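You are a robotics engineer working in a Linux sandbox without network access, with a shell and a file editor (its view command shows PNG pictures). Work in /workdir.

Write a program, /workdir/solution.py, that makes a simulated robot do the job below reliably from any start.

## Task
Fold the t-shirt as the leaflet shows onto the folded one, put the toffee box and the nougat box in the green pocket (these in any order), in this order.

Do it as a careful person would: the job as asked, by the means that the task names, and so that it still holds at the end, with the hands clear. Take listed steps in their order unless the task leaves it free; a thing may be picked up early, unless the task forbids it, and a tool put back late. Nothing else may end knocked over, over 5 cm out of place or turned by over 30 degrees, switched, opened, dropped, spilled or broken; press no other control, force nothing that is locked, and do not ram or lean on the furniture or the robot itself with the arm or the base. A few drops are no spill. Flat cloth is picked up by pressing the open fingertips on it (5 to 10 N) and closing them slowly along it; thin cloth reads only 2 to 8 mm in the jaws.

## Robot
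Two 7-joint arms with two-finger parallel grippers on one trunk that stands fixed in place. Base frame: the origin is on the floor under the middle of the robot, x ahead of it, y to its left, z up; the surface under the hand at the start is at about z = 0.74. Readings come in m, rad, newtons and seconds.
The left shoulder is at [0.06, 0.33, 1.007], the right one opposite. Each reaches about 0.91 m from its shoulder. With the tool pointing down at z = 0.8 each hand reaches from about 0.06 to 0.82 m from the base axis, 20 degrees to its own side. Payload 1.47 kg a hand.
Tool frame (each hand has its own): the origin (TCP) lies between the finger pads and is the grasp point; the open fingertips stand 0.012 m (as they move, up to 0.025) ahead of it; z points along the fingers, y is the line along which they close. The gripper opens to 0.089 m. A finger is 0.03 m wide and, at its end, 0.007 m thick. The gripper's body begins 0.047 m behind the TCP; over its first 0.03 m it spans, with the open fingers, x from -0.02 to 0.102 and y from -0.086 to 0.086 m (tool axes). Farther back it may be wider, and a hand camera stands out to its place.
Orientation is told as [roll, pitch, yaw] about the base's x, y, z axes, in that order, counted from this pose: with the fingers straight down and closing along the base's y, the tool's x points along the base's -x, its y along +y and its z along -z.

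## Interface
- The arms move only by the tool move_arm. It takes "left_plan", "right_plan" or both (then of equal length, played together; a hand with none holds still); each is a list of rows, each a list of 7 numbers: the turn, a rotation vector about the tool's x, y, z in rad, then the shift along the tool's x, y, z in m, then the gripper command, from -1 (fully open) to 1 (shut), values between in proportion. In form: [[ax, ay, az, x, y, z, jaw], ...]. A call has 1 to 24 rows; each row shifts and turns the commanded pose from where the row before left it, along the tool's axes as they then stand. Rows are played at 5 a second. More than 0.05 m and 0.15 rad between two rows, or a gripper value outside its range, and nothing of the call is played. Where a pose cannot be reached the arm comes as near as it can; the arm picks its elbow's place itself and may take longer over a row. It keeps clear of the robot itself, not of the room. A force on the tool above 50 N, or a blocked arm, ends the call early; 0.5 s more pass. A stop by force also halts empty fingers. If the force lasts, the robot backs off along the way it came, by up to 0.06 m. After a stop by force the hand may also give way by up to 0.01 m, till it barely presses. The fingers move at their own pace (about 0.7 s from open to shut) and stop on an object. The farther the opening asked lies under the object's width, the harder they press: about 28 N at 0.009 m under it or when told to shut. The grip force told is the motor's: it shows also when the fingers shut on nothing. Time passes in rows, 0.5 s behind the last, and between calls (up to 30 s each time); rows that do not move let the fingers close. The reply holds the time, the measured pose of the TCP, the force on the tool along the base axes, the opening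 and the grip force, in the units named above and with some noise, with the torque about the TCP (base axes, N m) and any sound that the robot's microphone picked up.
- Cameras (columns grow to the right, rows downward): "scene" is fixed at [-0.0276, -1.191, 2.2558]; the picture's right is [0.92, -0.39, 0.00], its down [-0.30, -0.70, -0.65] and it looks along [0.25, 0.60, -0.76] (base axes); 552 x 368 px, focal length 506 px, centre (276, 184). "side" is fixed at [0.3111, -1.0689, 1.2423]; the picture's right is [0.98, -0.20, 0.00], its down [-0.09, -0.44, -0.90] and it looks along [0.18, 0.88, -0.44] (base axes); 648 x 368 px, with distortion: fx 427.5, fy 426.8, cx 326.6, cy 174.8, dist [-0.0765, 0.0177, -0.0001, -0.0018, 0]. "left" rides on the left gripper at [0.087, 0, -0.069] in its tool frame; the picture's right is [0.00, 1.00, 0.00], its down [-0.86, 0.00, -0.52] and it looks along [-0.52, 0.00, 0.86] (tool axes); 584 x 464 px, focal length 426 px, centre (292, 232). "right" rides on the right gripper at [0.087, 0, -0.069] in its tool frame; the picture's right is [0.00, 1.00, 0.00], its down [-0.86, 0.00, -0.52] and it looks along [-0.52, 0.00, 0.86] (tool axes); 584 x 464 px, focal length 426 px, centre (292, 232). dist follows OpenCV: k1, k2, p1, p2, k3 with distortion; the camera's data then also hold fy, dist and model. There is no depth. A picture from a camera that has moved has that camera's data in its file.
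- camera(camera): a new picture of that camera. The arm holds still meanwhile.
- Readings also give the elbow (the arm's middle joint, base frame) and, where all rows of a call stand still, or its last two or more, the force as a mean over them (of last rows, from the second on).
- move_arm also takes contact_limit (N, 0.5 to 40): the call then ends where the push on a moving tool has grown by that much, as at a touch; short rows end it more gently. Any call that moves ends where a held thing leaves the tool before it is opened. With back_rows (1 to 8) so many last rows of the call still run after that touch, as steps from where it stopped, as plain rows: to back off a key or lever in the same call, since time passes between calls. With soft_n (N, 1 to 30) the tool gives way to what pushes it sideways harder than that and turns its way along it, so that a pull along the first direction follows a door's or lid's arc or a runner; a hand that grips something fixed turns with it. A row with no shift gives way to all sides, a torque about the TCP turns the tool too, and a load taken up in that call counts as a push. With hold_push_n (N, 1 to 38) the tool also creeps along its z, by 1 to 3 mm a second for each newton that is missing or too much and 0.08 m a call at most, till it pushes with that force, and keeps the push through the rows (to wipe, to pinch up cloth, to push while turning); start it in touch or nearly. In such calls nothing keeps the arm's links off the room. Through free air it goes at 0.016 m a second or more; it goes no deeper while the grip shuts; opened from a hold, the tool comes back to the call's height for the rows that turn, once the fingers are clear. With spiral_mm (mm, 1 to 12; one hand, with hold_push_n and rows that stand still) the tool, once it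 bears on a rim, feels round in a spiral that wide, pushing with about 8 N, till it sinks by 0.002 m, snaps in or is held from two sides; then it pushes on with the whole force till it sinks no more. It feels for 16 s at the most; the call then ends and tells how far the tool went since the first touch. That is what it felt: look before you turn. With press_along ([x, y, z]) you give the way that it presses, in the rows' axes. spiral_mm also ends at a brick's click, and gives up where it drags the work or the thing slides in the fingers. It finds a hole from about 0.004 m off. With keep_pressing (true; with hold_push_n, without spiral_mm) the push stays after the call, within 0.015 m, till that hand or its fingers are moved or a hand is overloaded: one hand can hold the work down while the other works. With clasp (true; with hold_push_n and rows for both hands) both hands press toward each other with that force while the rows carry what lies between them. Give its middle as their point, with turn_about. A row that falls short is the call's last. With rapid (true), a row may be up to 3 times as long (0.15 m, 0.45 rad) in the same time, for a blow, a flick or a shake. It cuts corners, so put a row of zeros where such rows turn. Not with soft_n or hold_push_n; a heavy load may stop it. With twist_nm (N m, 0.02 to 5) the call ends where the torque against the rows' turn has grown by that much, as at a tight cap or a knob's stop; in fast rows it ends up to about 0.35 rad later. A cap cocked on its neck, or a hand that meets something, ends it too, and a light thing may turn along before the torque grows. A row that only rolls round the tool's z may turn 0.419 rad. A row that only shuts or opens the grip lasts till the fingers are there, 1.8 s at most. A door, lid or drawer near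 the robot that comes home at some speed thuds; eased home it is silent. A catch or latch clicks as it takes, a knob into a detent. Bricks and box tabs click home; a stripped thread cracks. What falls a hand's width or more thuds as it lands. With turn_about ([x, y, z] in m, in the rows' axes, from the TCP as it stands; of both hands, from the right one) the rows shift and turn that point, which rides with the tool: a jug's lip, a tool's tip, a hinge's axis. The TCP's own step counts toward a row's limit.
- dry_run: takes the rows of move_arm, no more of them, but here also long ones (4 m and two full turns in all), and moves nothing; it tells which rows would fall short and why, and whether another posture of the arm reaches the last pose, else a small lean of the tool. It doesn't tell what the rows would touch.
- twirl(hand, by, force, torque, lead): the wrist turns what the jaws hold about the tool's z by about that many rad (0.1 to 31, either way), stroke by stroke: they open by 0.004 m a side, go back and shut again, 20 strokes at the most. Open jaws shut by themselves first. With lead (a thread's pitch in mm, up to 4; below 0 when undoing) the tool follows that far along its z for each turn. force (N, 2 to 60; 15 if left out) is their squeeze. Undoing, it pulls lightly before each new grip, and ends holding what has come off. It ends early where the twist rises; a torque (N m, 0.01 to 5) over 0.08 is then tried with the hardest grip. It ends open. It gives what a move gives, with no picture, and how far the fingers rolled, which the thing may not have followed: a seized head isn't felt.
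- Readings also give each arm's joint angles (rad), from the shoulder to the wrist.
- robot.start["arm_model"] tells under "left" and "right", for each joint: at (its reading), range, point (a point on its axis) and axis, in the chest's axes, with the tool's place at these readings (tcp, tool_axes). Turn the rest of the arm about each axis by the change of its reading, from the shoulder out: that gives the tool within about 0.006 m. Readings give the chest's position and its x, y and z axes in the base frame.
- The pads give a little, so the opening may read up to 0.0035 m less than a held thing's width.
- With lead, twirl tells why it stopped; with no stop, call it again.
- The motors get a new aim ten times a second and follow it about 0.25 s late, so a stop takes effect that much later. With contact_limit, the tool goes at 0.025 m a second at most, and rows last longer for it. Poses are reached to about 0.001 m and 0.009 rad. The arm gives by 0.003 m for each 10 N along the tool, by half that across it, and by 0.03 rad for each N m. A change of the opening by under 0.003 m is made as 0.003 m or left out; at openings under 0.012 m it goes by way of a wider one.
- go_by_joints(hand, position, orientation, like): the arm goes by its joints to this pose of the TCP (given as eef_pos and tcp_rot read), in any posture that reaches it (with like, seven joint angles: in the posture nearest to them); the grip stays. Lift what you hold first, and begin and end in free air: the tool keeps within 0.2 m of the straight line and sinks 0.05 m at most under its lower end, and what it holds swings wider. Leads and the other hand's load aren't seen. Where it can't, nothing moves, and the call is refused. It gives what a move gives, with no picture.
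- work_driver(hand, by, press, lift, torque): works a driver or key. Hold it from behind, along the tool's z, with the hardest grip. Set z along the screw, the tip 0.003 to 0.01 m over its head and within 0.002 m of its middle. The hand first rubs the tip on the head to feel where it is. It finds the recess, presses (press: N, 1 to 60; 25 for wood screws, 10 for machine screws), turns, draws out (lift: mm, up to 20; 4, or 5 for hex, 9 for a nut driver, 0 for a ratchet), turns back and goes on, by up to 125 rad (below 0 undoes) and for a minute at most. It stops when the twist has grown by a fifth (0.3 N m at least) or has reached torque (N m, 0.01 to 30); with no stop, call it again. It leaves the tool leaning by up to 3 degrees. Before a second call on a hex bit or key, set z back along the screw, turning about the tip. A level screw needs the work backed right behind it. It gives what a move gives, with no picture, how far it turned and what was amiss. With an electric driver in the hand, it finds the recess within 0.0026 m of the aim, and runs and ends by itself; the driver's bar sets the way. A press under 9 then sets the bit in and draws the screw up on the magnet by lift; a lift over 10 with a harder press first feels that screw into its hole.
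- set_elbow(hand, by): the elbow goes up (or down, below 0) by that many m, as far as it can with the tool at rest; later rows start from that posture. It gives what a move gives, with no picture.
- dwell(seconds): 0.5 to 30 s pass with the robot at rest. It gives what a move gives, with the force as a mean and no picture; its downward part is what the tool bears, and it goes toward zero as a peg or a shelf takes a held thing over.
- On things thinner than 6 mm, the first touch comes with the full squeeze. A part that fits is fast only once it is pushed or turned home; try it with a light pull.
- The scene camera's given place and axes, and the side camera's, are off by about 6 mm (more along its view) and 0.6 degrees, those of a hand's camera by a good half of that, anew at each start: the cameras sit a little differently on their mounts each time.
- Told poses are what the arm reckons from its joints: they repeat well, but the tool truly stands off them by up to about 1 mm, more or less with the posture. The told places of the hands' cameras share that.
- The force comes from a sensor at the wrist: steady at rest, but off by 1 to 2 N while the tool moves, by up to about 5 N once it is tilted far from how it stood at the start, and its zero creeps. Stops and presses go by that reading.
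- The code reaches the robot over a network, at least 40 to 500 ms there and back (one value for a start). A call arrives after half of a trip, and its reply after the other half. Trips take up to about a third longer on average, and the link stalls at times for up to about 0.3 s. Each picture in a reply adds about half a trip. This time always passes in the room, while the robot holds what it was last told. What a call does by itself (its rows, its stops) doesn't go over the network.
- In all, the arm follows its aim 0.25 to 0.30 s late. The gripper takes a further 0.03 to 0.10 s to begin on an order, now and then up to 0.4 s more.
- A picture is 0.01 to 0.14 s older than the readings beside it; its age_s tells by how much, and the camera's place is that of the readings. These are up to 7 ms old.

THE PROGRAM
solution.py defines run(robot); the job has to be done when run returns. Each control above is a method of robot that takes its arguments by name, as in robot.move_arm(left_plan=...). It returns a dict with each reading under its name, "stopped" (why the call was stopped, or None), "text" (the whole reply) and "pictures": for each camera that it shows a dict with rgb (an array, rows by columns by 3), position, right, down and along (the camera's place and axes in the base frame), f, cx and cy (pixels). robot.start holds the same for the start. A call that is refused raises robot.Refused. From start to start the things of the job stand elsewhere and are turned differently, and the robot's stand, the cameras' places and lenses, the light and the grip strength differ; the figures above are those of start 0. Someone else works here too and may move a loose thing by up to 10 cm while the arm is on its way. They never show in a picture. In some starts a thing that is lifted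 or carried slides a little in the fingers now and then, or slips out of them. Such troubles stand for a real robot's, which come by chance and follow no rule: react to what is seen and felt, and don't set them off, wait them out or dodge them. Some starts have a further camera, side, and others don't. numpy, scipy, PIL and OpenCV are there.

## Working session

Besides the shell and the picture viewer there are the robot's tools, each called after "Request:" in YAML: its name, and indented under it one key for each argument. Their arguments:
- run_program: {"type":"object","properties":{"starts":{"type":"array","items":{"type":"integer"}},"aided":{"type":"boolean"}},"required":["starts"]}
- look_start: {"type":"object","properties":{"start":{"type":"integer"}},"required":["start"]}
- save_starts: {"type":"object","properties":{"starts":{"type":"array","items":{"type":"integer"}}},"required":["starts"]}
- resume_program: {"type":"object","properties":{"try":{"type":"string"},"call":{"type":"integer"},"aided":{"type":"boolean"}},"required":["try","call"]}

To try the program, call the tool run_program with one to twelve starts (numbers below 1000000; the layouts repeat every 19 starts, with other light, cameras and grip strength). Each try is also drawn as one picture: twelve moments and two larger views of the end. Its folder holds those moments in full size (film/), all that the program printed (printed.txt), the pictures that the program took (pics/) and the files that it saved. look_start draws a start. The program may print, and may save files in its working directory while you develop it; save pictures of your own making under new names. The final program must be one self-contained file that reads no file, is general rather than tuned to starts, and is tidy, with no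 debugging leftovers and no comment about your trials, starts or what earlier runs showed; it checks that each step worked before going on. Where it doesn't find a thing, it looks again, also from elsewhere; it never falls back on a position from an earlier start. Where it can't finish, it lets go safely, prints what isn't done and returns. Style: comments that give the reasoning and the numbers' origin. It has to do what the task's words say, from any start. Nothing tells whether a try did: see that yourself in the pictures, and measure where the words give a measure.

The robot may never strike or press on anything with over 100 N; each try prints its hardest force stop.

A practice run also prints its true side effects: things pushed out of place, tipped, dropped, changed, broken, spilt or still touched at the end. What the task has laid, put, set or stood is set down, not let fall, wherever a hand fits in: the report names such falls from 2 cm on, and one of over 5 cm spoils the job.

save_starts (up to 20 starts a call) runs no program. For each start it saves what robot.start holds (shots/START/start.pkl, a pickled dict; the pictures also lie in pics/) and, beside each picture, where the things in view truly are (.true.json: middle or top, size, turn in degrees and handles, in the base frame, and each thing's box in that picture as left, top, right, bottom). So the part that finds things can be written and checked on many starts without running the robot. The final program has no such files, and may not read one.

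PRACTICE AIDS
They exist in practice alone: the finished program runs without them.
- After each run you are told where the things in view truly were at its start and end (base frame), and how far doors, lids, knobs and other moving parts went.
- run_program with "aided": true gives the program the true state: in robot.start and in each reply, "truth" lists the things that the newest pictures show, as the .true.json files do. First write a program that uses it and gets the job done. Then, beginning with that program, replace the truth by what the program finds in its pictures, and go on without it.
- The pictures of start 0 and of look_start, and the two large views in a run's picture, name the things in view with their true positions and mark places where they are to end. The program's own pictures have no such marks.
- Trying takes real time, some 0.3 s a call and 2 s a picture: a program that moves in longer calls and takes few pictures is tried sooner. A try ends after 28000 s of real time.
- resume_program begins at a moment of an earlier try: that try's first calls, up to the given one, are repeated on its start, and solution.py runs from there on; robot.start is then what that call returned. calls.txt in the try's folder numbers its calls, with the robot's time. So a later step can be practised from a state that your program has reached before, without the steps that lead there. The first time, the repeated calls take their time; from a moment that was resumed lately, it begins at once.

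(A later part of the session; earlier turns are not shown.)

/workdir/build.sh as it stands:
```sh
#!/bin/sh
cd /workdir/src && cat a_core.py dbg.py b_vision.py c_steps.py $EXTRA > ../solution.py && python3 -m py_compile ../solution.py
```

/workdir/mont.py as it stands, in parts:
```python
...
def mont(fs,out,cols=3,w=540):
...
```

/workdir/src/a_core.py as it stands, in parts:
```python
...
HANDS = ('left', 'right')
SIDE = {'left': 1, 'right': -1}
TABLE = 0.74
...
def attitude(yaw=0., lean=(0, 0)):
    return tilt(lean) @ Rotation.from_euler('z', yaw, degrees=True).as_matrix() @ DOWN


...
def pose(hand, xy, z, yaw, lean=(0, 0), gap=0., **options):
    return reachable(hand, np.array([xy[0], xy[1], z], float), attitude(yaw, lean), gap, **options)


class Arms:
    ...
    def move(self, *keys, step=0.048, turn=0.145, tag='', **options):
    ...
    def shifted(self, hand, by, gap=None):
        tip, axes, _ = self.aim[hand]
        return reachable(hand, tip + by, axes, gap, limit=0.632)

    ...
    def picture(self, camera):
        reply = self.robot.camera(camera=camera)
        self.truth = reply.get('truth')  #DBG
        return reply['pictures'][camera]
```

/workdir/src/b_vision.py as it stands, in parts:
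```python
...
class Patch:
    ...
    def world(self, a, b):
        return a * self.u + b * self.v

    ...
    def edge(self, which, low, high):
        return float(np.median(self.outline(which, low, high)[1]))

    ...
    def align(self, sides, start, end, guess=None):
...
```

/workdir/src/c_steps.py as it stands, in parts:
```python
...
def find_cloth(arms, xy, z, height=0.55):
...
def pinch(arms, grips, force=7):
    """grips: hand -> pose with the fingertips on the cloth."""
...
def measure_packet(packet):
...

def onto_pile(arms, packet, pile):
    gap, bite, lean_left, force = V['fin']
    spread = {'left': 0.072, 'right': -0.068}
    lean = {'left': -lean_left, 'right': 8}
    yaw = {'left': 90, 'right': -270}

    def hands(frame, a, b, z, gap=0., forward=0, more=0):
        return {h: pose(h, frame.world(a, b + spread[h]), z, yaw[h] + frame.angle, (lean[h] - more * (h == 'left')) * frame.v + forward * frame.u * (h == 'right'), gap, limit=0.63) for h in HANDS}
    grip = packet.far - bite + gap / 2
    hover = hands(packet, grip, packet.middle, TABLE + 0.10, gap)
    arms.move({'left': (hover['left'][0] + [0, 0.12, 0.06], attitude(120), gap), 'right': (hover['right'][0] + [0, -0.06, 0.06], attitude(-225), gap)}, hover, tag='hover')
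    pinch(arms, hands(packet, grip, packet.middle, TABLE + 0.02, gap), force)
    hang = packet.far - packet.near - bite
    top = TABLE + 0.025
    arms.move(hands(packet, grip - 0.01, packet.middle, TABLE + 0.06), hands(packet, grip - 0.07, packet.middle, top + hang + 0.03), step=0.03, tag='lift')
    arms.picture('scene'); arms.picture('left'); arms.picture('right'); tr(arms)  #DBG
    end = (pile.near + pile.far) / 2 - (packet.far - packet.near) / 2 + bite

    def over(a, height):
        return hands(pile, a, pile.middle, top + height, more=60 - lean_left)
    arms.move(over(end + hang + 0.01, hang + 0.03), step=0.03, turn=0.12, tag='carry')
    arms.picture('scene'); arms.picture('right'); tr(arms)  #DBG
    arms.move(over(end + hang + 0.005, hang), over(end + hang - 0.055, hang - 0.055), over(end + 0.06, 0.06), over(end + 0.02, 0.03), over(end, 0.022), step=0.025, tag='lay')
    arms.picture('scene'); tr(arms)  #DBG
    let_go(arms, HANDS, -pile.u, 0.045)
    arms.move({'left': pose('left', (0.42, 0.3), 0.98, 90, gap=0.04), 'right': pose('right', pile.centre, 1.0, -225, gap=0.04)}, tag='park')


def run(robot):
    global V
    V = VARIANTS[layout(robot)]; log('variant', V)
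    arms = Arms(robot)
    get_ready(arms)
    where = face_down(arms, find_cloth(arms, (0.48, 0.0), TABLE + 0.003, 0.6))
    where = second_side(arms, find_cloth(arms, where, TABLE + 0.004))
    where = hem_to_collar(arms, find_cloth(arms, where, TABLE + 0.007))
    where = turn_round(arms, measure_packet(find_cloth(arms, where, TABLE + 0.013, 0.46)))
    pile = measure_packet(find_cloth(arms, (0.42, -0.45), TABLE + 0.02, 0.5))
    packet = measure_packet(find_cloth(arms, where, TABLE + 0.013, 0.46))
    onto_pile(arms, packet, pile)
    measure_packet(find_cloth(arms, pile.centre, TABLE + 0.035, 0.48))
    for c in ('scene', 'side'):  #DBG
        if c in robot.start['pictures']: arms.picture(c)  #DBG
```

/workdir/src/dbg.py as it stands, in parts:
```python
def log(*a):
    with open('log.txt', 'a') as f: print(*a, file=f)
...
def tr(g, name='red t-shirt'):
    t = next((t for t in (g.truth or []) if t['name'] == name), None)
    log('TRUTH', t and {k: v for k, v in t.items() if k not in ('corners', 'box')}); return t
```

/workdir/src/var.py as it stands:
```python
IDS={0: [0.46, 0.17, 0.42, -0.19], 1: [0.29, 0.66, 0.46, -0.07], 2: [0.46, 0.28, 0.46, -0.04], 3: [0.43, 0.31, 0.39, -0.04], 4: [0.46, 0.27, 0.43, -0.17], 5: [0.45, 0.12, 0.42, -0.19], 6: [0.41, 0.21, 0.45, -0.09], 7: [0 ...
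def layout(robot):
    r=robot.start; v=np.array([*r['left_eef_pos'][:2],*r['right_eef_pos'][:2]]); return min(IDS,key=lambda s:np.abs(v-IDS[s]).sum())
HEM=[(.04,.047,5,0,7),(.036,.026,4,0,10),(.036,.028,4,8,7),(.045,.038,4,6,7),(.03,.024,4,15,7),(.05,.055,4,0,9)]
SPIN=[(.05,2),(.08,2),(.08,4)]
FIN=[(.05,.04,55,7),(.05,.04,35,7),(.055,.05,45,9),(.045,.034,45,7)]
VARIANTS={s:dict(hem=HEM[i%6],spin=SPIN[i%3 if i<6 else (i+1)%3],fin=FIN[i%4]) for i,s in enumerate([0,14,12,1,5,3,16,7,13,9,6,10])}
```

View /workdir/v/a.png

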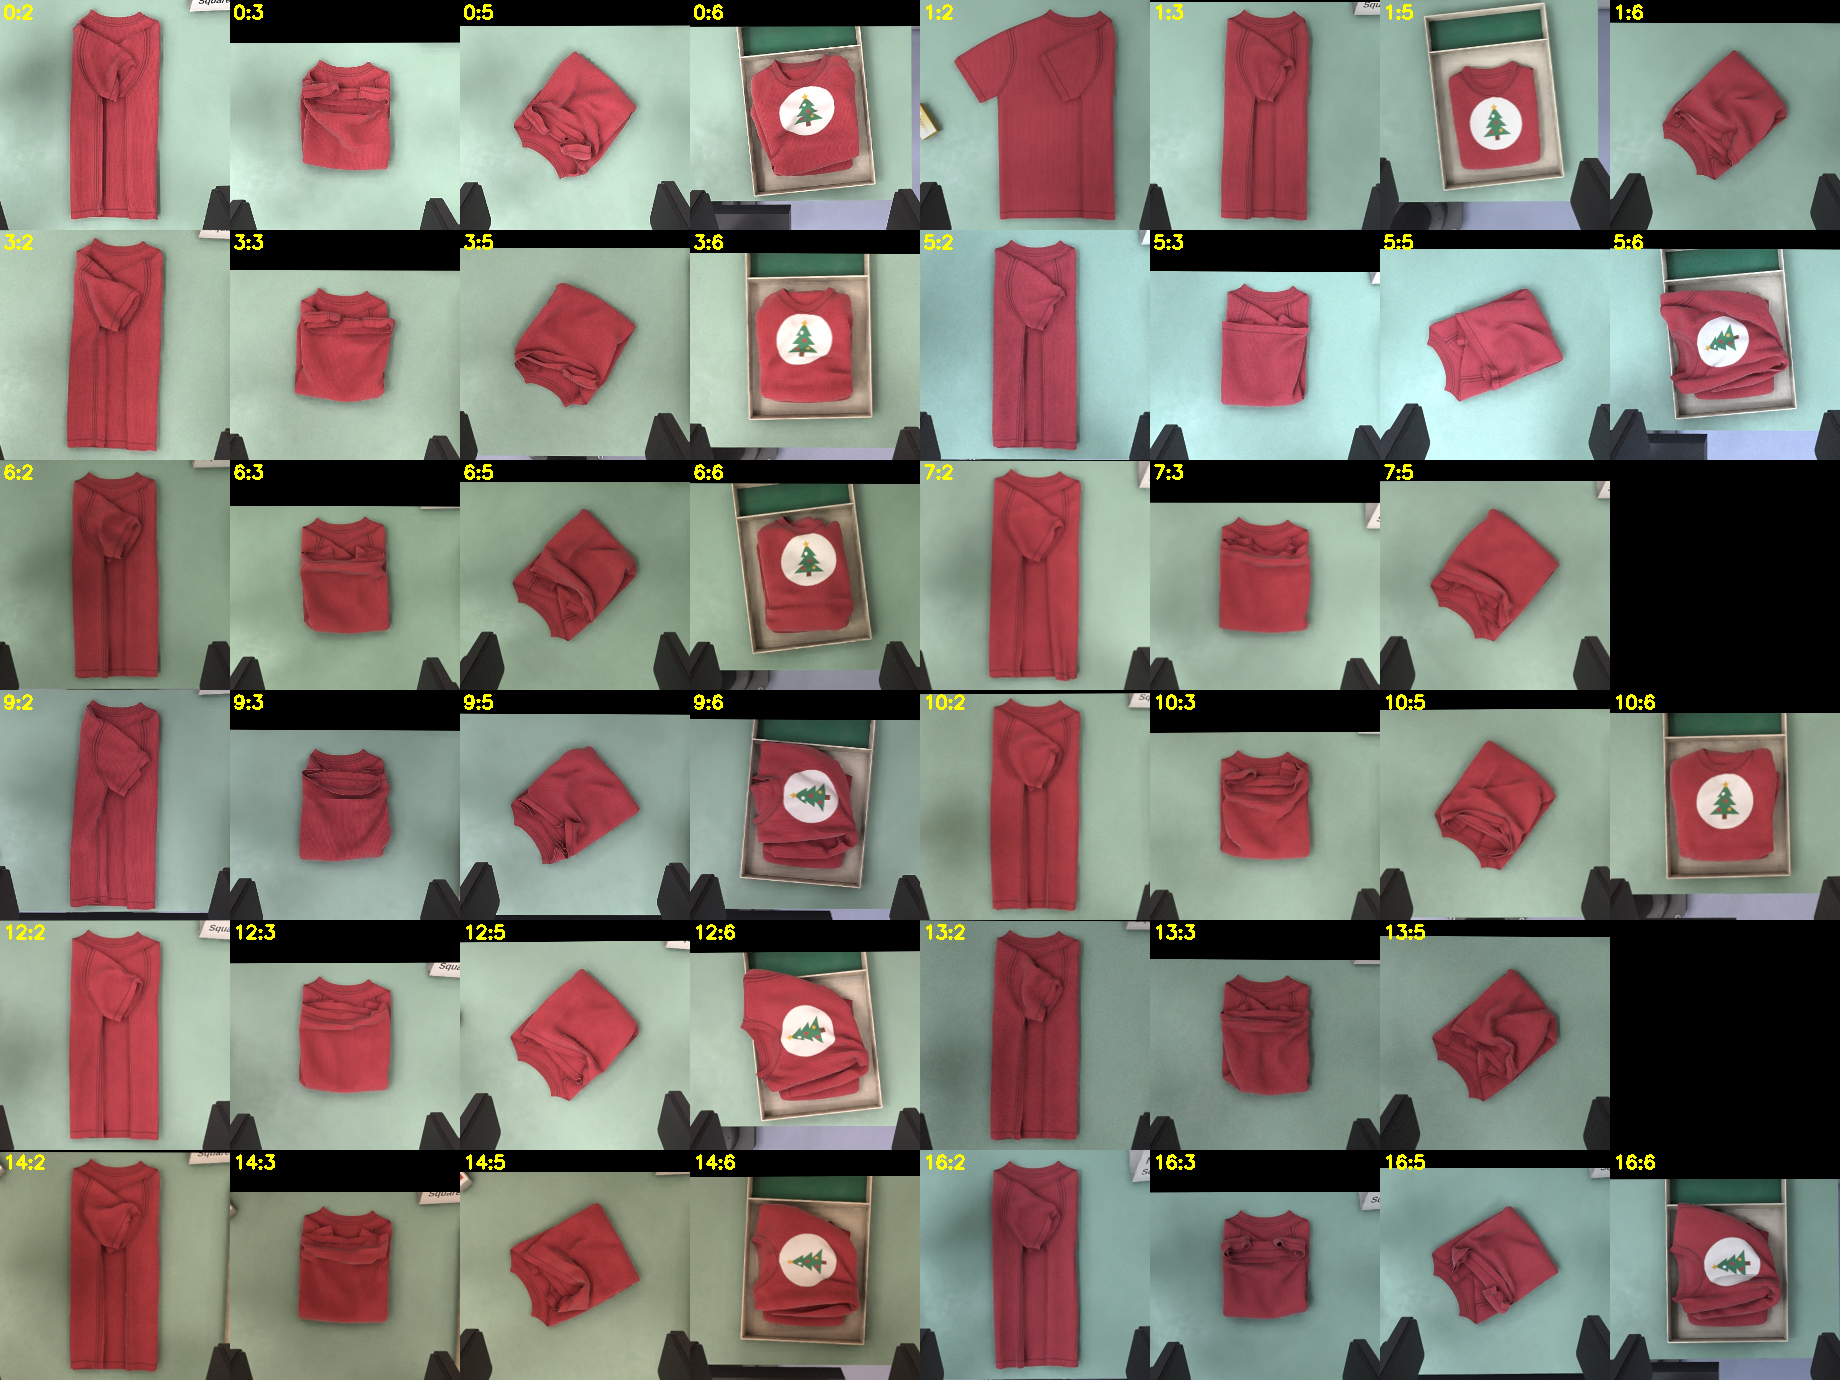

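```bash
cd /workdir && python3 - <<'E'
import glob,mont,cv2
fs=[]
for s in (0,3,6,10):
    d=f'runs/010_start{s}/pics/'
    sc=sorted(glob.glob(d+'*_scene.png'))
    n=int(sc[1].split('/')[-1][:3])
    for f in (sc[1],d+'%03d_left.png'%(n+1),d+'%03d_right.png'%(n+2),sc[2]):
        im=cv2.imread(f)
        if 'scene' in f: im=im[120:368,150:460]
        fs.append(im)
mont.mont(fs,'v/a.png',4,440)
E
for s in 0 3 6 10; do grep -h TRUTH runs/010_start$s/log.txt | tail -1; done; grep -h "TRUTH" runs/010_start5/log.txt | cut -c1-260
```

```text
TRUTH {'name': 'red t-shirt', 'centre': [0.368, -0.504, 0.779], 'top_z': 0.807, 'own_corners': [[0.408, -0.428, 0.766], [0.45, -0.562, 0.767], [0.408, -0.478, 0.775], [0.445, -0.516, 0.776]], 'lies_open': 0.3, 'neck': [0.484, -0.493, 0.753]}
TRUTH {'name': 'red t-shirt', 'centre': [0.449, -0.384, 0.782], 'top_z': 0.81, 'own_corners': [[0.52, -0.339, 0.775], [0.516, -0.44, 0.773], [0.488, -0.358, 0.782], [0.515, -0.425, 0.786]], 'lies_open': 0.27, 'neck': [0.566, -0.391, 0.766]}
TRUTH {'name': 'red t-shirt', 'centre': [0.44, -0.425, 0.782], 'top_z': 0.812, 'own_corners': [[0.488, -0.388, 0.767], [0.471, -0.464, 0.773], [0.488, -0.378, 0.769], [0.52, -0.47, 0.795]], 'lies_open': 0.26, 'neck': [0.568, -0.427, 0.767]}
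TRUTH {'name': 'red t-shirt', 'centre': [0.426, -0.436, 0.779], 'top_z': 0.801, 'own_corners': [[0.495, -0.334, 0.758], [0.501, -0.514, 0.775], [0.468, -0.4, 0.777], [0.498, -0.457, 0.778]], 'lies_open': 0.3, 'neck': [0.536, -0.445, 0.765]}
TRUTH {'name': 'red t-shirt', 'centre': [0.451, -0.08, 0.742], 'top_z': 0.748, 'own_corners': [[0.22, 0.087, 0.742], [0.22, -0.246, 0.742], [0.566, -0.332, 0.743], [0.566, 0.173, 0.743]], 'lies_open': 1.0, 'neck': [0.654, -0.08, 0.742]}
TRUTH {'name': 'red t-shirt', 'centre': [0.451, -0.08, 0.742], 'top_z': 0.748, 'own_corners': [[0.22, 0.087, 0.742], [0.22, -0.246, 0.742], [0.566, -0.332, 0.743], [0.566, 0.173, 0.743]], 'lies_open': 1.0, 'neck': [0.654, -0.08, 0.742]}
TRUTH {'name': 'red t-shirt', 'centre': [0.452, -0.095, 0.744], 'top_z': 0.761, 'own_corners': [[0.222, -0.145, 0.752], [0.22, 0.03, 0.742], [0.565, 0.12, 0.742], [0.567, -0.056, 0.749]], 'lies_open': 0.77, 'neck': [0.652, -0.129, 0.742]}
TRUTH {'name': 'red t-shirt', 'centre': [0.449, -0.082, 0.744], 'top_z': 0.761, 'own_corners': [[0.22, -0.129, 0.753], [0.225, 0.016, 0.742], [0.569, 0.11, 0.749], [0.562, -0.043, 0.749]], 'lies_open': 0.74, 'neck': [0.648, -0.115, 0.742]}
TRUTH {'name': 'red t-shirt', 'centre': [0.447, -0.111, 0.747], 'top_z': 0.767, 'own_corners': [[0.219, -0.129, 0.752], [0.223, -0.077, 0.757], [0.549, -0.166, 0.767], [0.561, -0.041, 0.747]], 'lies_open': 0.51, 'neck': [0.647, -0.113, 0.742]}
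TRUTH {'name': 'red t-shirt', 'centre': [0.464, -0.111, 0.804], 'top_z': 0.989, 'own_corners': [[0.333, -0.148, 0.983], [0.349, -0.077, 0.982], [0.536, -0.167, 0.767], [0.551, -0.043, 0.747]], 'lies_open': 0.38, 'neck': [0.635, -0.117, 0.742]}
TRUTH {'name': 'red t-shirt', 'centre': [0.491, -0.11, 0.766], 'top_z': 0.885, 'own_corners': [[0.476, -0.146, 0.884], [0.493, -0.076, 0.876], [0.536, -0.167, 0.767], [0.551, -0.043, 0.747]], 'lies_open': 0.31, 'neck': [0.635, -0.117, 0.742]}
TRUTH {'name': 'red t-shirt', 'centre': [0.5, -0.111, 0.752], 'top_z': 0.781, 'own_corners': [[0.582, -0.144, 0.759], [0.57, -0.076, 0.752], [0.538, -0.171, 0.756], [0.551, -0.043, 0.747]], 'lies_open': 0.3, 'neck': [0.635, -0.117, 0.742]}
TRUTH {'name': 'red t-shirt', 'centre': [0.46, -0.096, 0.752], 'top_z': 0.781, 'own_corners': [[0.454, -0.007, 0.756], [0.392, -0.058, 0.753], [0.499, -0.036, 0.756], [0.377, -0.077, 0.747]], 'lies_open': 0.3, 'neck': [0.412, 0.029, 0.742]}
TRUTH {'name': 'red t-shirt', 'centre': [0.46, -0.096, 0.752], 'top_z': 0.781, 'own_corners': [[0.454, -0.007, 0.756], [0.392, -0.058, 0.753], [0.499, -0.036, 0.756], [0.377, -0.077, 0.747]], 'lies_open': 0.3, 'neck': [0.412, 0.029, 0.742]}
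TRUTH {'name': 'red t-shirt', 'centre': [0.46, -0.096, 0.752], 'top_z': 0.781, 'own_corners': [[0.454, -0.007, 0.756], [0.392, -0.058, 0.753], [0.499, -0.036, 0.756], [0.377, -0.077, 0.747]], 'lies_open': 0.3, 'neck': [0.412, 0.029, 0.742]}
TRUTH {'name': 'red t-shirt', 'centre': [0.447, -0.09, 0.845], 'top_z': 0.952, 'own_corners': [[0.411, -0.029, 0.89], [0.386, -0.055, 0.741], [0.391, -0.013, 0.787], [0.42, -0.035, 0.803]], 'lies_open': 0.13, 'neck': [0.398, 0.026, 0.872]}
TRUTH {'name': 'red t-shirt', 'centre': [0.458, -0.505, 0.848], 'top_z': 0.949, 'own_corners': [[0.435, -0.451, 0.884], [0.398, -0.44, 0.766], [0.397, -0.398, 0.764], [0.436, -0.456, 0.804]], 'lies_open': 0.14, 'neck': [0.44, -0.397, 0.867]}
TRUTH {'name': 'red t-shirt', 'centre': [0.385, -0.511, 0.779], 'top_z': 0.807, 'own_corners': [[0.346, -0.456, 0.766], [0.398, -0.439, 0.766], [0.401, -0.402, 0.748], [0.421, -0.457, 0.775]], 'lies_open': 0.26, 'neck': [0.353, -0.409, 0.746]}
TRUTH {'name': 'red t-shirt', 'centre': [0.385, -0.512, 0.779], 'top_z': 0.809, 'own_corners': [[0.347, -0.456, 0.766], [0.398, -0.439, 0.766], [0.401, -0.402, 0.748], [0.421, -0.457, 0.775]], 'lies_open': 0.29, 'neck': [0.353, -0.408, 0.746]}
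```

View /workdir/v/a.png

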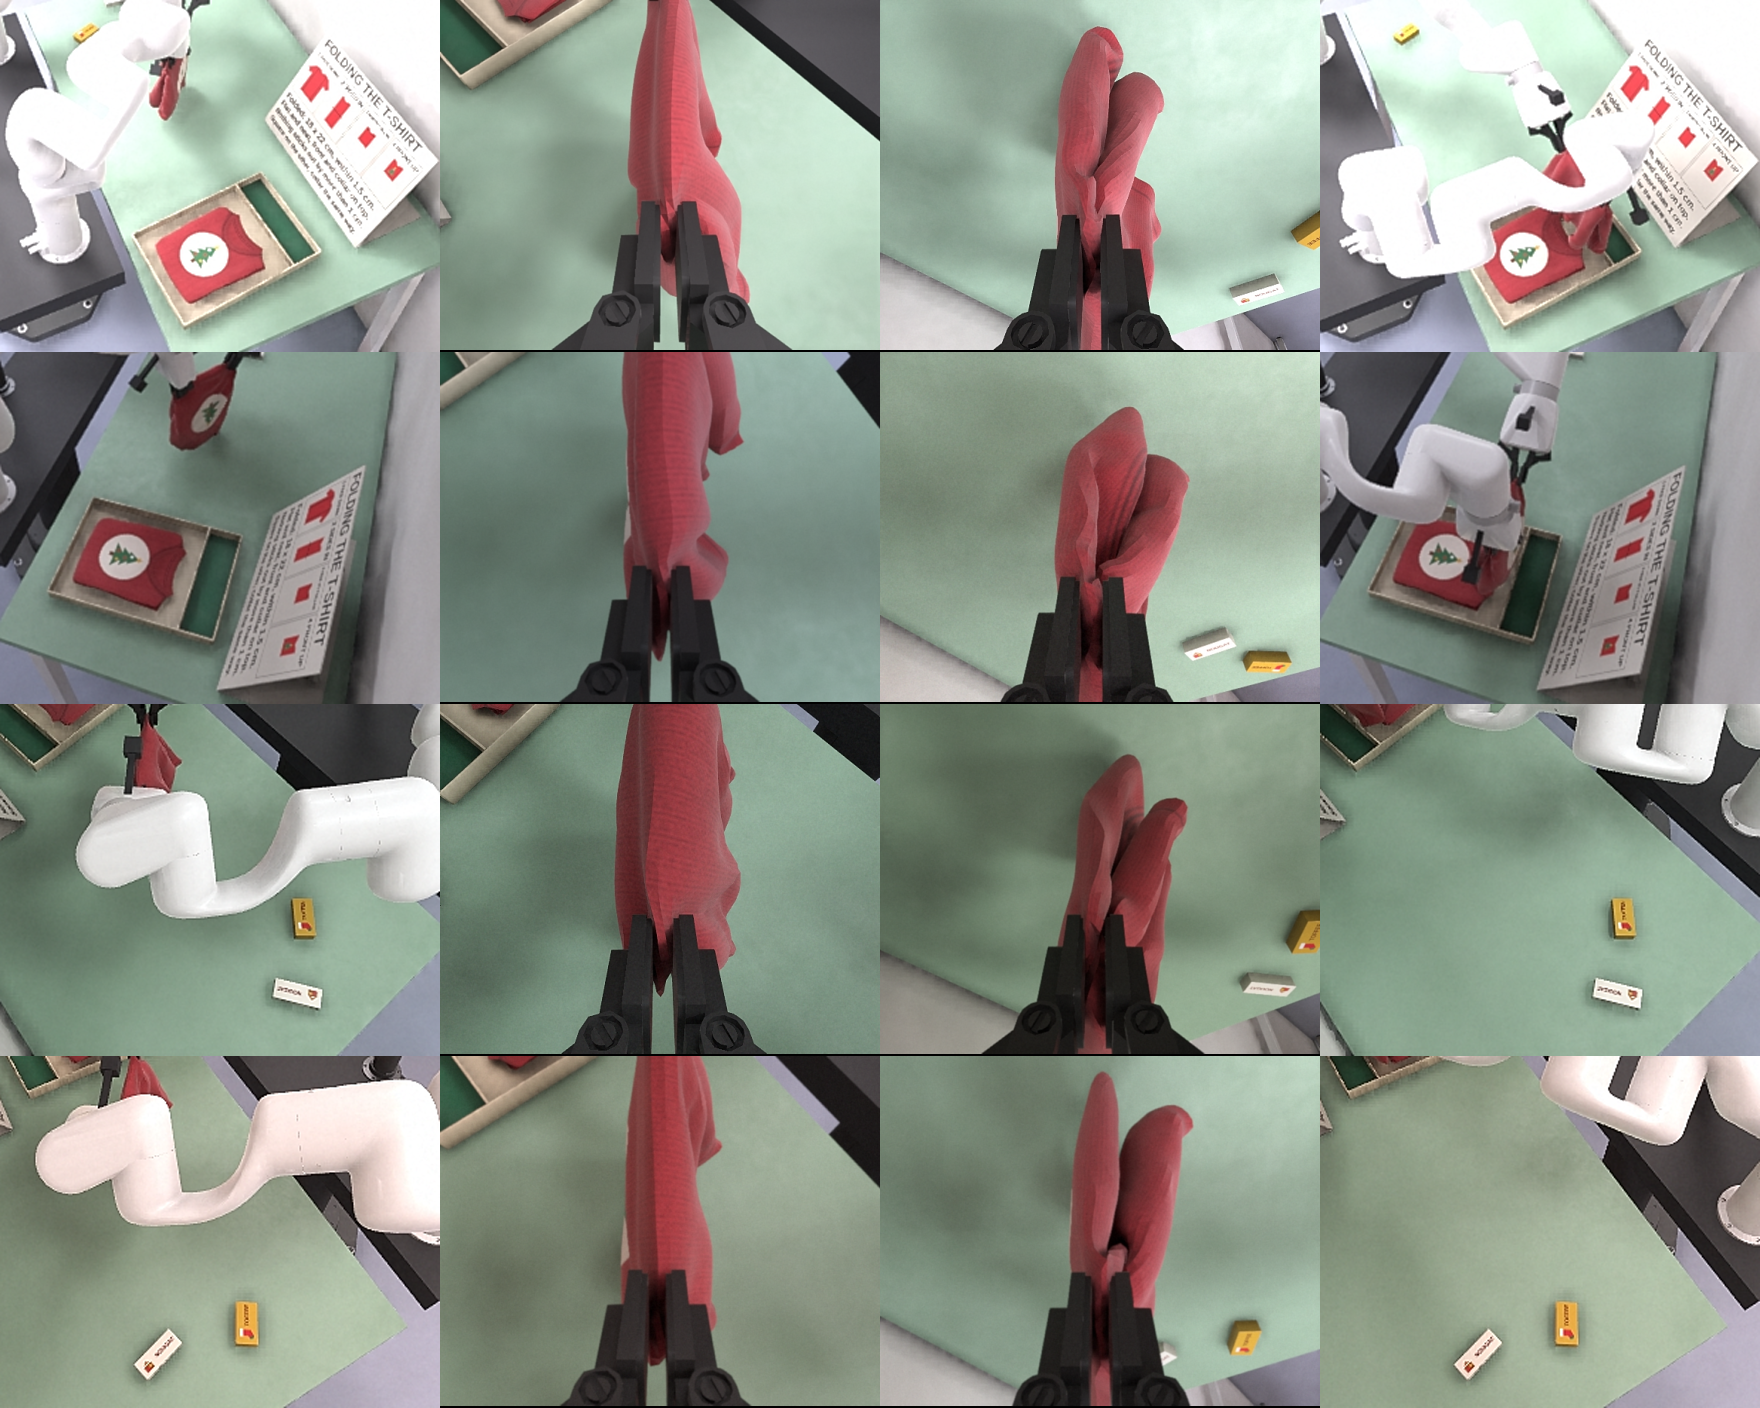

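```bash
cd /workdir && cut -c1-110 runs/010_start5/calls.txt | sed -n '30,62p'; grep -n "strip\|packet\|collar" runs/010_start5/log.txt; for s in 0 3 5 6 10 12 14 16 7 13 9 1; do ls runs/010_start$s/pics/000_side.png 2>/dev/null; done
```

```text
30 76.5 s move_arm
31 78.1 s move_arm
32 79.8 s move_arm
33 80.8 s move_arm
34 88.0 s move_arm
35 90.5 s move_arm
36 90.5 s camera
37 90.6 s camera
38 92.8 s move_arm
39 92.8 s camera
40 92.9 s camera
41 94.5 s move_arm
42 96.1 s move_arm
43 99.0 s move_arm
44 101.0 s move_arm
45 101.2 s camera
46 104.8 s move_arm
47 105.8 s move_arm
48 110.8 s move_arm
49 113.3 s move_arm
50 116.6 s move_arm
51 116.7 s camera
52 118.3 s move_arm
53 118.3 s camera
54 121.8 s move_arm
55 121.9 s camera
56 126.4 s move_arm
57 127.6 s move_arm
58 128.6 s move_arm
59 137.6 s move_arm
60 139.9 s move_arm
61 140.0 s camera
62 140.0 s camera
45:strip 3.552713678800501e-15 [ 0.212 -0.115] widths [0.177, 0.176, 0.175, 0.173, 0.171] max 0.17800000000000016 len 0.4380000000000004 0.44150000000000034
64:collar expected [ 0.585 -0.115]
73:packet -1.8 [ 0.514 -0.113] w 0.176 l 0.253 maxw 0.181 maxl 0.254
82:packet 5.3 [ 0.368 -0.521] w 0.175 l 0.215 maxw 0.178 maxl 0.216
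85:packet 23.4 [ 0.454 -0.087] w 0.237 l 0.178 maxw 0.254 maxl 0.179
109:packet 11.9 [ 0.38  -0.512] w 0.211 l 0.236 maxw 0.238 maxl 0.240
runs/010_start0/pics/000_side.png
runs/010_start3/pics/000_side.png
runs/010_start5/pics/000_side.png
runs/010_start6/pics/000_side.png
runs/010_start10/pics/000_side.png
runs/010_start12/pics/000_side.png
runs/010_start14/pics/000_side.png
runs/010_start16/pics/000_side.png
runs/010_start7/pics/000_side.png
runs/010_start13/pics/000_side.png
runs/010_start9/pics/000_side.png
runs/010_start1/pics/000_side.png
```

```bash
cd /workdir && cut -c1-110 runs/010_start6/calls.txt | sed -n '22,34p'; ls runs/010_start6/pics | grep png | tr '\n' ' '
cat > src/x_hem.py <<'E'

import os
def pick(options):
    try:
        n = int(open('/workdir/counter').read()); open('/workdir/counter', 'w').write(str(n + 1))
    except Exception as e:
        log('no counter', e); n = 0
    log('variant', n, options[n % len(options)]); return options[n % len(options)]

def hem_to_collar(arms, strip):
    strip.align(('left', 'right'), 0.05, 0.38, 0.)
    near = strip.a.min()
    left, right = (strip.edge(s, near + 0.05, near + 0.38) for s in ('left', 'right'))
    middle = (left + right) / 2
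    collar = strip.a.max()
    v = dict(gap=.03, bite=.022, out=4, scoop=0, force=7, spread=.066, low=.018, lean=0, open=.04, sweep=.07, rise=0.); v.update(V); globals().update({'_' + k: x for k, x in v.items()})
    across = {h: middle + SIDE[h] * _spread for h in HANDS}
    hem = {h: strip.edge('near', across[h] - 0.015, across[h] + 0.015) for h in HANDS}
    gap, bite, out, scoop, force = _gap, _bite, _out, _scoop, _force
    yaw = {'left': 270 + strip.angle, 'right': -270 + strip.angle}
    wait = {h: strip.world(near + 0.14, middle + SIDE[h] * 0.2) for h in HANDS}
    arms.move(*({'left': pose('left', wait['left'], 0.93, l, gap=gap), 'right': pose('right', wait['right'], 0.93, r, gap=gap)}
                for l, r in ((90, -210), (180, -240), (yaw['left'], yaw['right']))), tag='spin')

    def hands(a, height, forward=0, gap=0., **options):
        return {h: pose(h, strip.world(a if a is not None else hem[h] + bite - gap / 2, across[h]), TABLE + 0.004 + height, yaw[h], -SIDE[h] * out * strip.v + forward * strip.u, gap, **options) for h in HANDS}
    arms.move(hands(None, 0.08, scoop, gap=gap), tag='hover')
    pinch(arms, hands(None, 0.003, scoop, gap=gap), force)
    start = np.mean(list(hem.values()))
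    arms.move(hands(start + 0.02, 0.04), hands(start + 0.07, 0.13), hands(start + 0.15, 0.2), step=0.035, tag='raise')
    arms.picture('left'); arms.picture('right'); tr(arms)  #DBG
    end = collar - 0.03 - bite
    arms.move(hands(end - 0.13, 0.175), hands(end - 0.07, 0.125), hands(end - 0.025, 0.065, _lean / 2), hands(end, _low, _lean), step=0.025, tag='down')
    arms.picture('left'); arms.picture('right'); tr(arms); log('collar expected', strip.world(collar, middle))  #DBG
    arms.move(hands(end, _low, _lean, _open), hands(end + _sweep, _low + _rise, _lean, _open), hands(end + _sweep + .01, .09, 0, _open), step=0.015, tag='sweep')
    arms.move({'left': pose('left', (0.42, 0.35), 0.98, 180, gap=0.04), 'right': pose('right', strip.world(end - 0.1, middle - 0.1), 0.95, -225, gap=0.04)}, tag='park')
    return strip.world(collar - 0.11, middle)

def run(robot):
    global V
    V = pick([{}, dict(scoop=15), dict(gap=.022, bite=.016), dict(lean=-25), dict(gap=.022, bite=.03, force=3), dict(lean=20)])
    arms = Arms(robot)
    where = hem_to_collar(arms, find_cloth(arms, arms.aim['right'][0][:2] + [.05, 0], TABLE + 0.007))
    measure_packet(find_cloth(arms, where, TABLE + 0.013, 0.40))
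    arms.picture('side')
E
echo 0 > counter; chmod 666 counter; EXTRA=x_hem.py ./build.sh
```

```text
22 62.3 s move_arm
23 65.1 s move_arm
24 68.6 s move_arm
25 71.0 s move_arm
26 71.1 s camera
27 77.5 s move_arm
28 79.8 s move_arm
29 81.7 s move_arm
30 83.7 s move_arm
31 85.3 s move_arm
32 100.8 s move_arm
33 103.4 s move_arm
34 103.5 s camera
000_left.png 000_right.png 000_scene.png 000_side.png 006_right.png 020_right.png 027_left.png 028_right.png 035_right.png 046_left.png 047_right.png 049_left.png 050_right.png 057_right.png 064_right.png 067_right.png 075_scene.png 076_left.png 077_right.png 079_scene.png 080_right.png 082_scene.png 086_right.png 087_scene.png 088_side.png 
```

```bash
cd /workdir && rm -f counter src/x_hem.py && python3 - <<'E'
import re
s=open('src/c_steps.py').read()
a=s.index('def hem_to_collar'); b=s.index('def onto_pile')
new='''def hem_to_collar(arms, strip):
    strip.align(('left', 'right'), 0.05, 0.38, 0.)
    near = strip.a.min()
    left, right = (strip.edge(s, near + 0.05, near + 0.38) for s in ('left', 'right'))
    middle = (left + right) / 2
    collar = strip.a.max()
    v = dict(gap=.03, bite=.022, out=4, scoop=0, force=7, spread=.066, low=.018, lean=0, open=.04, sweep=.07, rise=0., side=0); v.update(V['hem']); globals().update({'_' + k: x for k, x in v.items()})
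    across = {h: middle + SIDE[h] * _spread for h in HANDS}
    hem = {h: strip.edge('near', across[h] - 0.015, across[h] + 0.015) for h in HANDS}
    log('strip', strip.angle, strip.world(near, middle), 'widths', [round(strip.edge('left', near + t, near + t + .04) - strip.edge('right', near + t, near + t + .04), 3) for t in (.02, .12, .22, .3, .37)], 'max', strip.b.max() - strip.b.min(), 'len', collar - hem['left'], collar - hem['right'])  #DBG
    gap, bite, out, scoop, force = _gap, _bite, _out, _scoop, _force
    wait = {h: strip.world(near + 0.14, middle + SIDE[h] * 0.2) for h in HANDS}
    if _side:
        yaw = {'left': strip.angle, 'right': -180 + strip.angle}
        across = {h: strip.edge(h, near + 0.005, near + 0.04) - SIDE[h] * (bite - gap / 2) for h in HANDS}
        spot = {h: hem[h] + _side - 0.015 for h in HANDS}
        bite = _side
        arms.move({h: pose(h, wait[h], 0.93, yaw[h], gap=gap) for h in HANDS}, tag='spin')
    else:
        yaw = {'left': 270 + strip.angle, 'right': -270 + strip.angle}
        spot = {h: hem[h] + bite - gap / 2 for h in HANDS}
        arms.move(*({'left': pose('left', wait['left'], 0.93, l, gap=gap), 'right': pose('right', wait['right'], 0.93, r, gap=gap)}
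                    for l, r in ((90, -210), (180, -240), (yaw['left'], yaw['right']))), tag='spin')

    def hands(a, height, forward=0, gap=0., **options):
        return {h: pose(h, strip.world(a if a is not None else spot[h], across[h]), TABLE + 0.004 + height, yaw[h], -SIDE[h] * out * strip.v + forward * strip.u, gap, **options) for h in HANDS}
    arms.move(hands(None, 0.08, scoop, gap=gap), tag='hover')
    pinch(arms, hands(None, 0.003, scoop, gap=gap), force)
    start = np.mean(list(hem.values()))
    arms.move(hands(start + 0.025, 0.035), hands(start + 0.09, 0.12), hands(start + 0.18, 0.195), step=0.035, tag='raise')
    arms.picture('left'); arms.picture('right'); tr(arms)  #DBG
    end = collar - 0.025 - bite
    arms.move(hands(end - 0.14, 0.17), hands(end - 0.07, 0.11), hands(end - 0.025, 0.06, _lean / 2), hands(end, _low, _lean), step=0.025, tag='down')
    arms.picture('left'); arms.picture('right'); tr(arms); log('collar expected', strip.world(collar, middle))  #DBG
    arms.move(hands(end, _low, _lean, _open), hands(end + _sweep, _low + _rise, _lean, _open), step=0.015, tag='sweep')
    arms.move(hands(end + _sweep - 0.02, .10, 0, _open), tag='up')
    arms.move({'left': pose('left', (0.42, 0.35), 0.98, 10 if _side else 180, gap=0.04), 'right': pose('right', strip.world(end - 0.1, middle - 0.1), 0.95, -225, gap=0.04)}, tag='park')
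    return strip.world(collar - 0.11, middle)


def measure_packet(packet, expected=0.):
    _, (length, width), angle = cv2.minAreaRect(packet.points.astype(np.float32))
    if width > length:
        angle += 90
    packet.align(('left', 'right'), 0.03, 0.17, expected + (angle - expected + 90) % 180 - 90)
    near = packet.a.min()
    packet.left, packet.right = (packet.edge(s, near + 0.03, near + 0.19) for s in ('left', 'right'))
    packet.middle = (packet.left + packet.right) / 2
    packet.near = packet.edge('near', packet.middle - 0.06, packet.middle + 0.06)
    packet.far = packet.a.max()
    log('packet', round(packet.angle, 1), packet.world((packet.near + packet.far) / 2, packet.middle), 'w %.3f l %.3f maxw %.3f maxl %.3f' % (packet.left - packet.right, packet.far - packet.near, np.ptp(packet.b), np.ptp(packet.a)))  #DBG
    return packet


def turn_round(arms, packet, by):
    start = packet.world((packet.near + packet.far) / 2, packet.middle)
    goal = np.array([min(start[0], 0.47), start[1]])
    gap, force = V['spin']
    first = -270
    tip, axes, _ = pose('right', start, TABLE + 0.008, first, gap=gap)
    arms.move({'right': (tip + [0, 0, 0.12], attitude(-225), gap)}, {'right': (tip + [0, 0, 0.05], axes, gap)}, {'right': (tip + [0, 0, 0.02], axes, gap)}, {'right': (tip, axes, gap)}, tag='hover')
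    still = {'right': (None, None, None)}
    arms.move(*[still] * 4, hold_push_n=force, tag='press')
    z = arms.aim['right'][0][2]
    arms.move(*({'right': pose('right', start + t * (goal - start), z, first + t * by, gap=gap)} for t in (0.5, 1.)), hold_push_n=force, tag='twist')
    arms.move({'right': arms.shifted('right', [0, 0, 0.06])}, {'right': pose('right', goal, 0.9, -150 if by > 90 else -225, gap=gap)}, tag='up')
    return goal


'''
s=s[:a]+new+s[b:]
a=s.index("    where = turn_round(arms, measure"); b=s.index("    onto_pile(arms, packet, pile)")
s=s[:a]+'''    packet = measure_packet(find_cloth(arms, where, TABLE + 0.013, 0.46))
    arms.picture('side') if 'side' in robot.start['pictures'] else None  #DBG
    where = turn_round(arms, packet, 180 - packet.angle)
    pile = measure_packet(find_cloth(arms, (0.42, -0.45), TABLE + 0.02, 0.5))
    packet = measure_packet(find_cloth(arms, where, TABLE + 0.013, 0.46), -30)
    if abs(packet.angle) > 20:
        where = turn_round(arms, packet, -packet.angle)
        packet = measure_packet(find_cloth(arms, where, TABLE + 0.013, 0.46))
'''+s[b:]
open('src/c_steps.py','w').write(s)
v=open('src/var.py').read()
v=v[:v.index('HEM=')]+'''HEM=[{},dict(scoop=15),dict(gap=.022,bite=.016),dict(lean=-25),dict(gap=.022,bite=.03,force=3),dict(lean=20),dict(side=.019,gap=.036,bite=.028,out=15,sweep=.05),dict(side=.012,gap=.036,bite=.028,out=15,sweep=.05),dict(low=.011,sweep=.06),dict(low=.04,sweep=.02),dict(gap=.036,bite=.026,sweep=.09,low=.016),dict(scoop=15,lean=-25)]
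SPIN=[(.06,4),(.085,4),(.085,8),(.06,12)]
FIN=[(.05,.04,55,7),(.04,.03,45,7),(.045,.034,45,7)]
VARIANTS={s:dict(hem=HEM[i],spin=SPIN[i%4],fin=FIN[i%3]) for i,s in enumerate([0,14,12,2,5,3,16,4,8,9,6,10])}
'''
open('src/var.py','w').write(v)
E
EXTRA=var.py ./build.sh && echo ok
```

```text
ok
```

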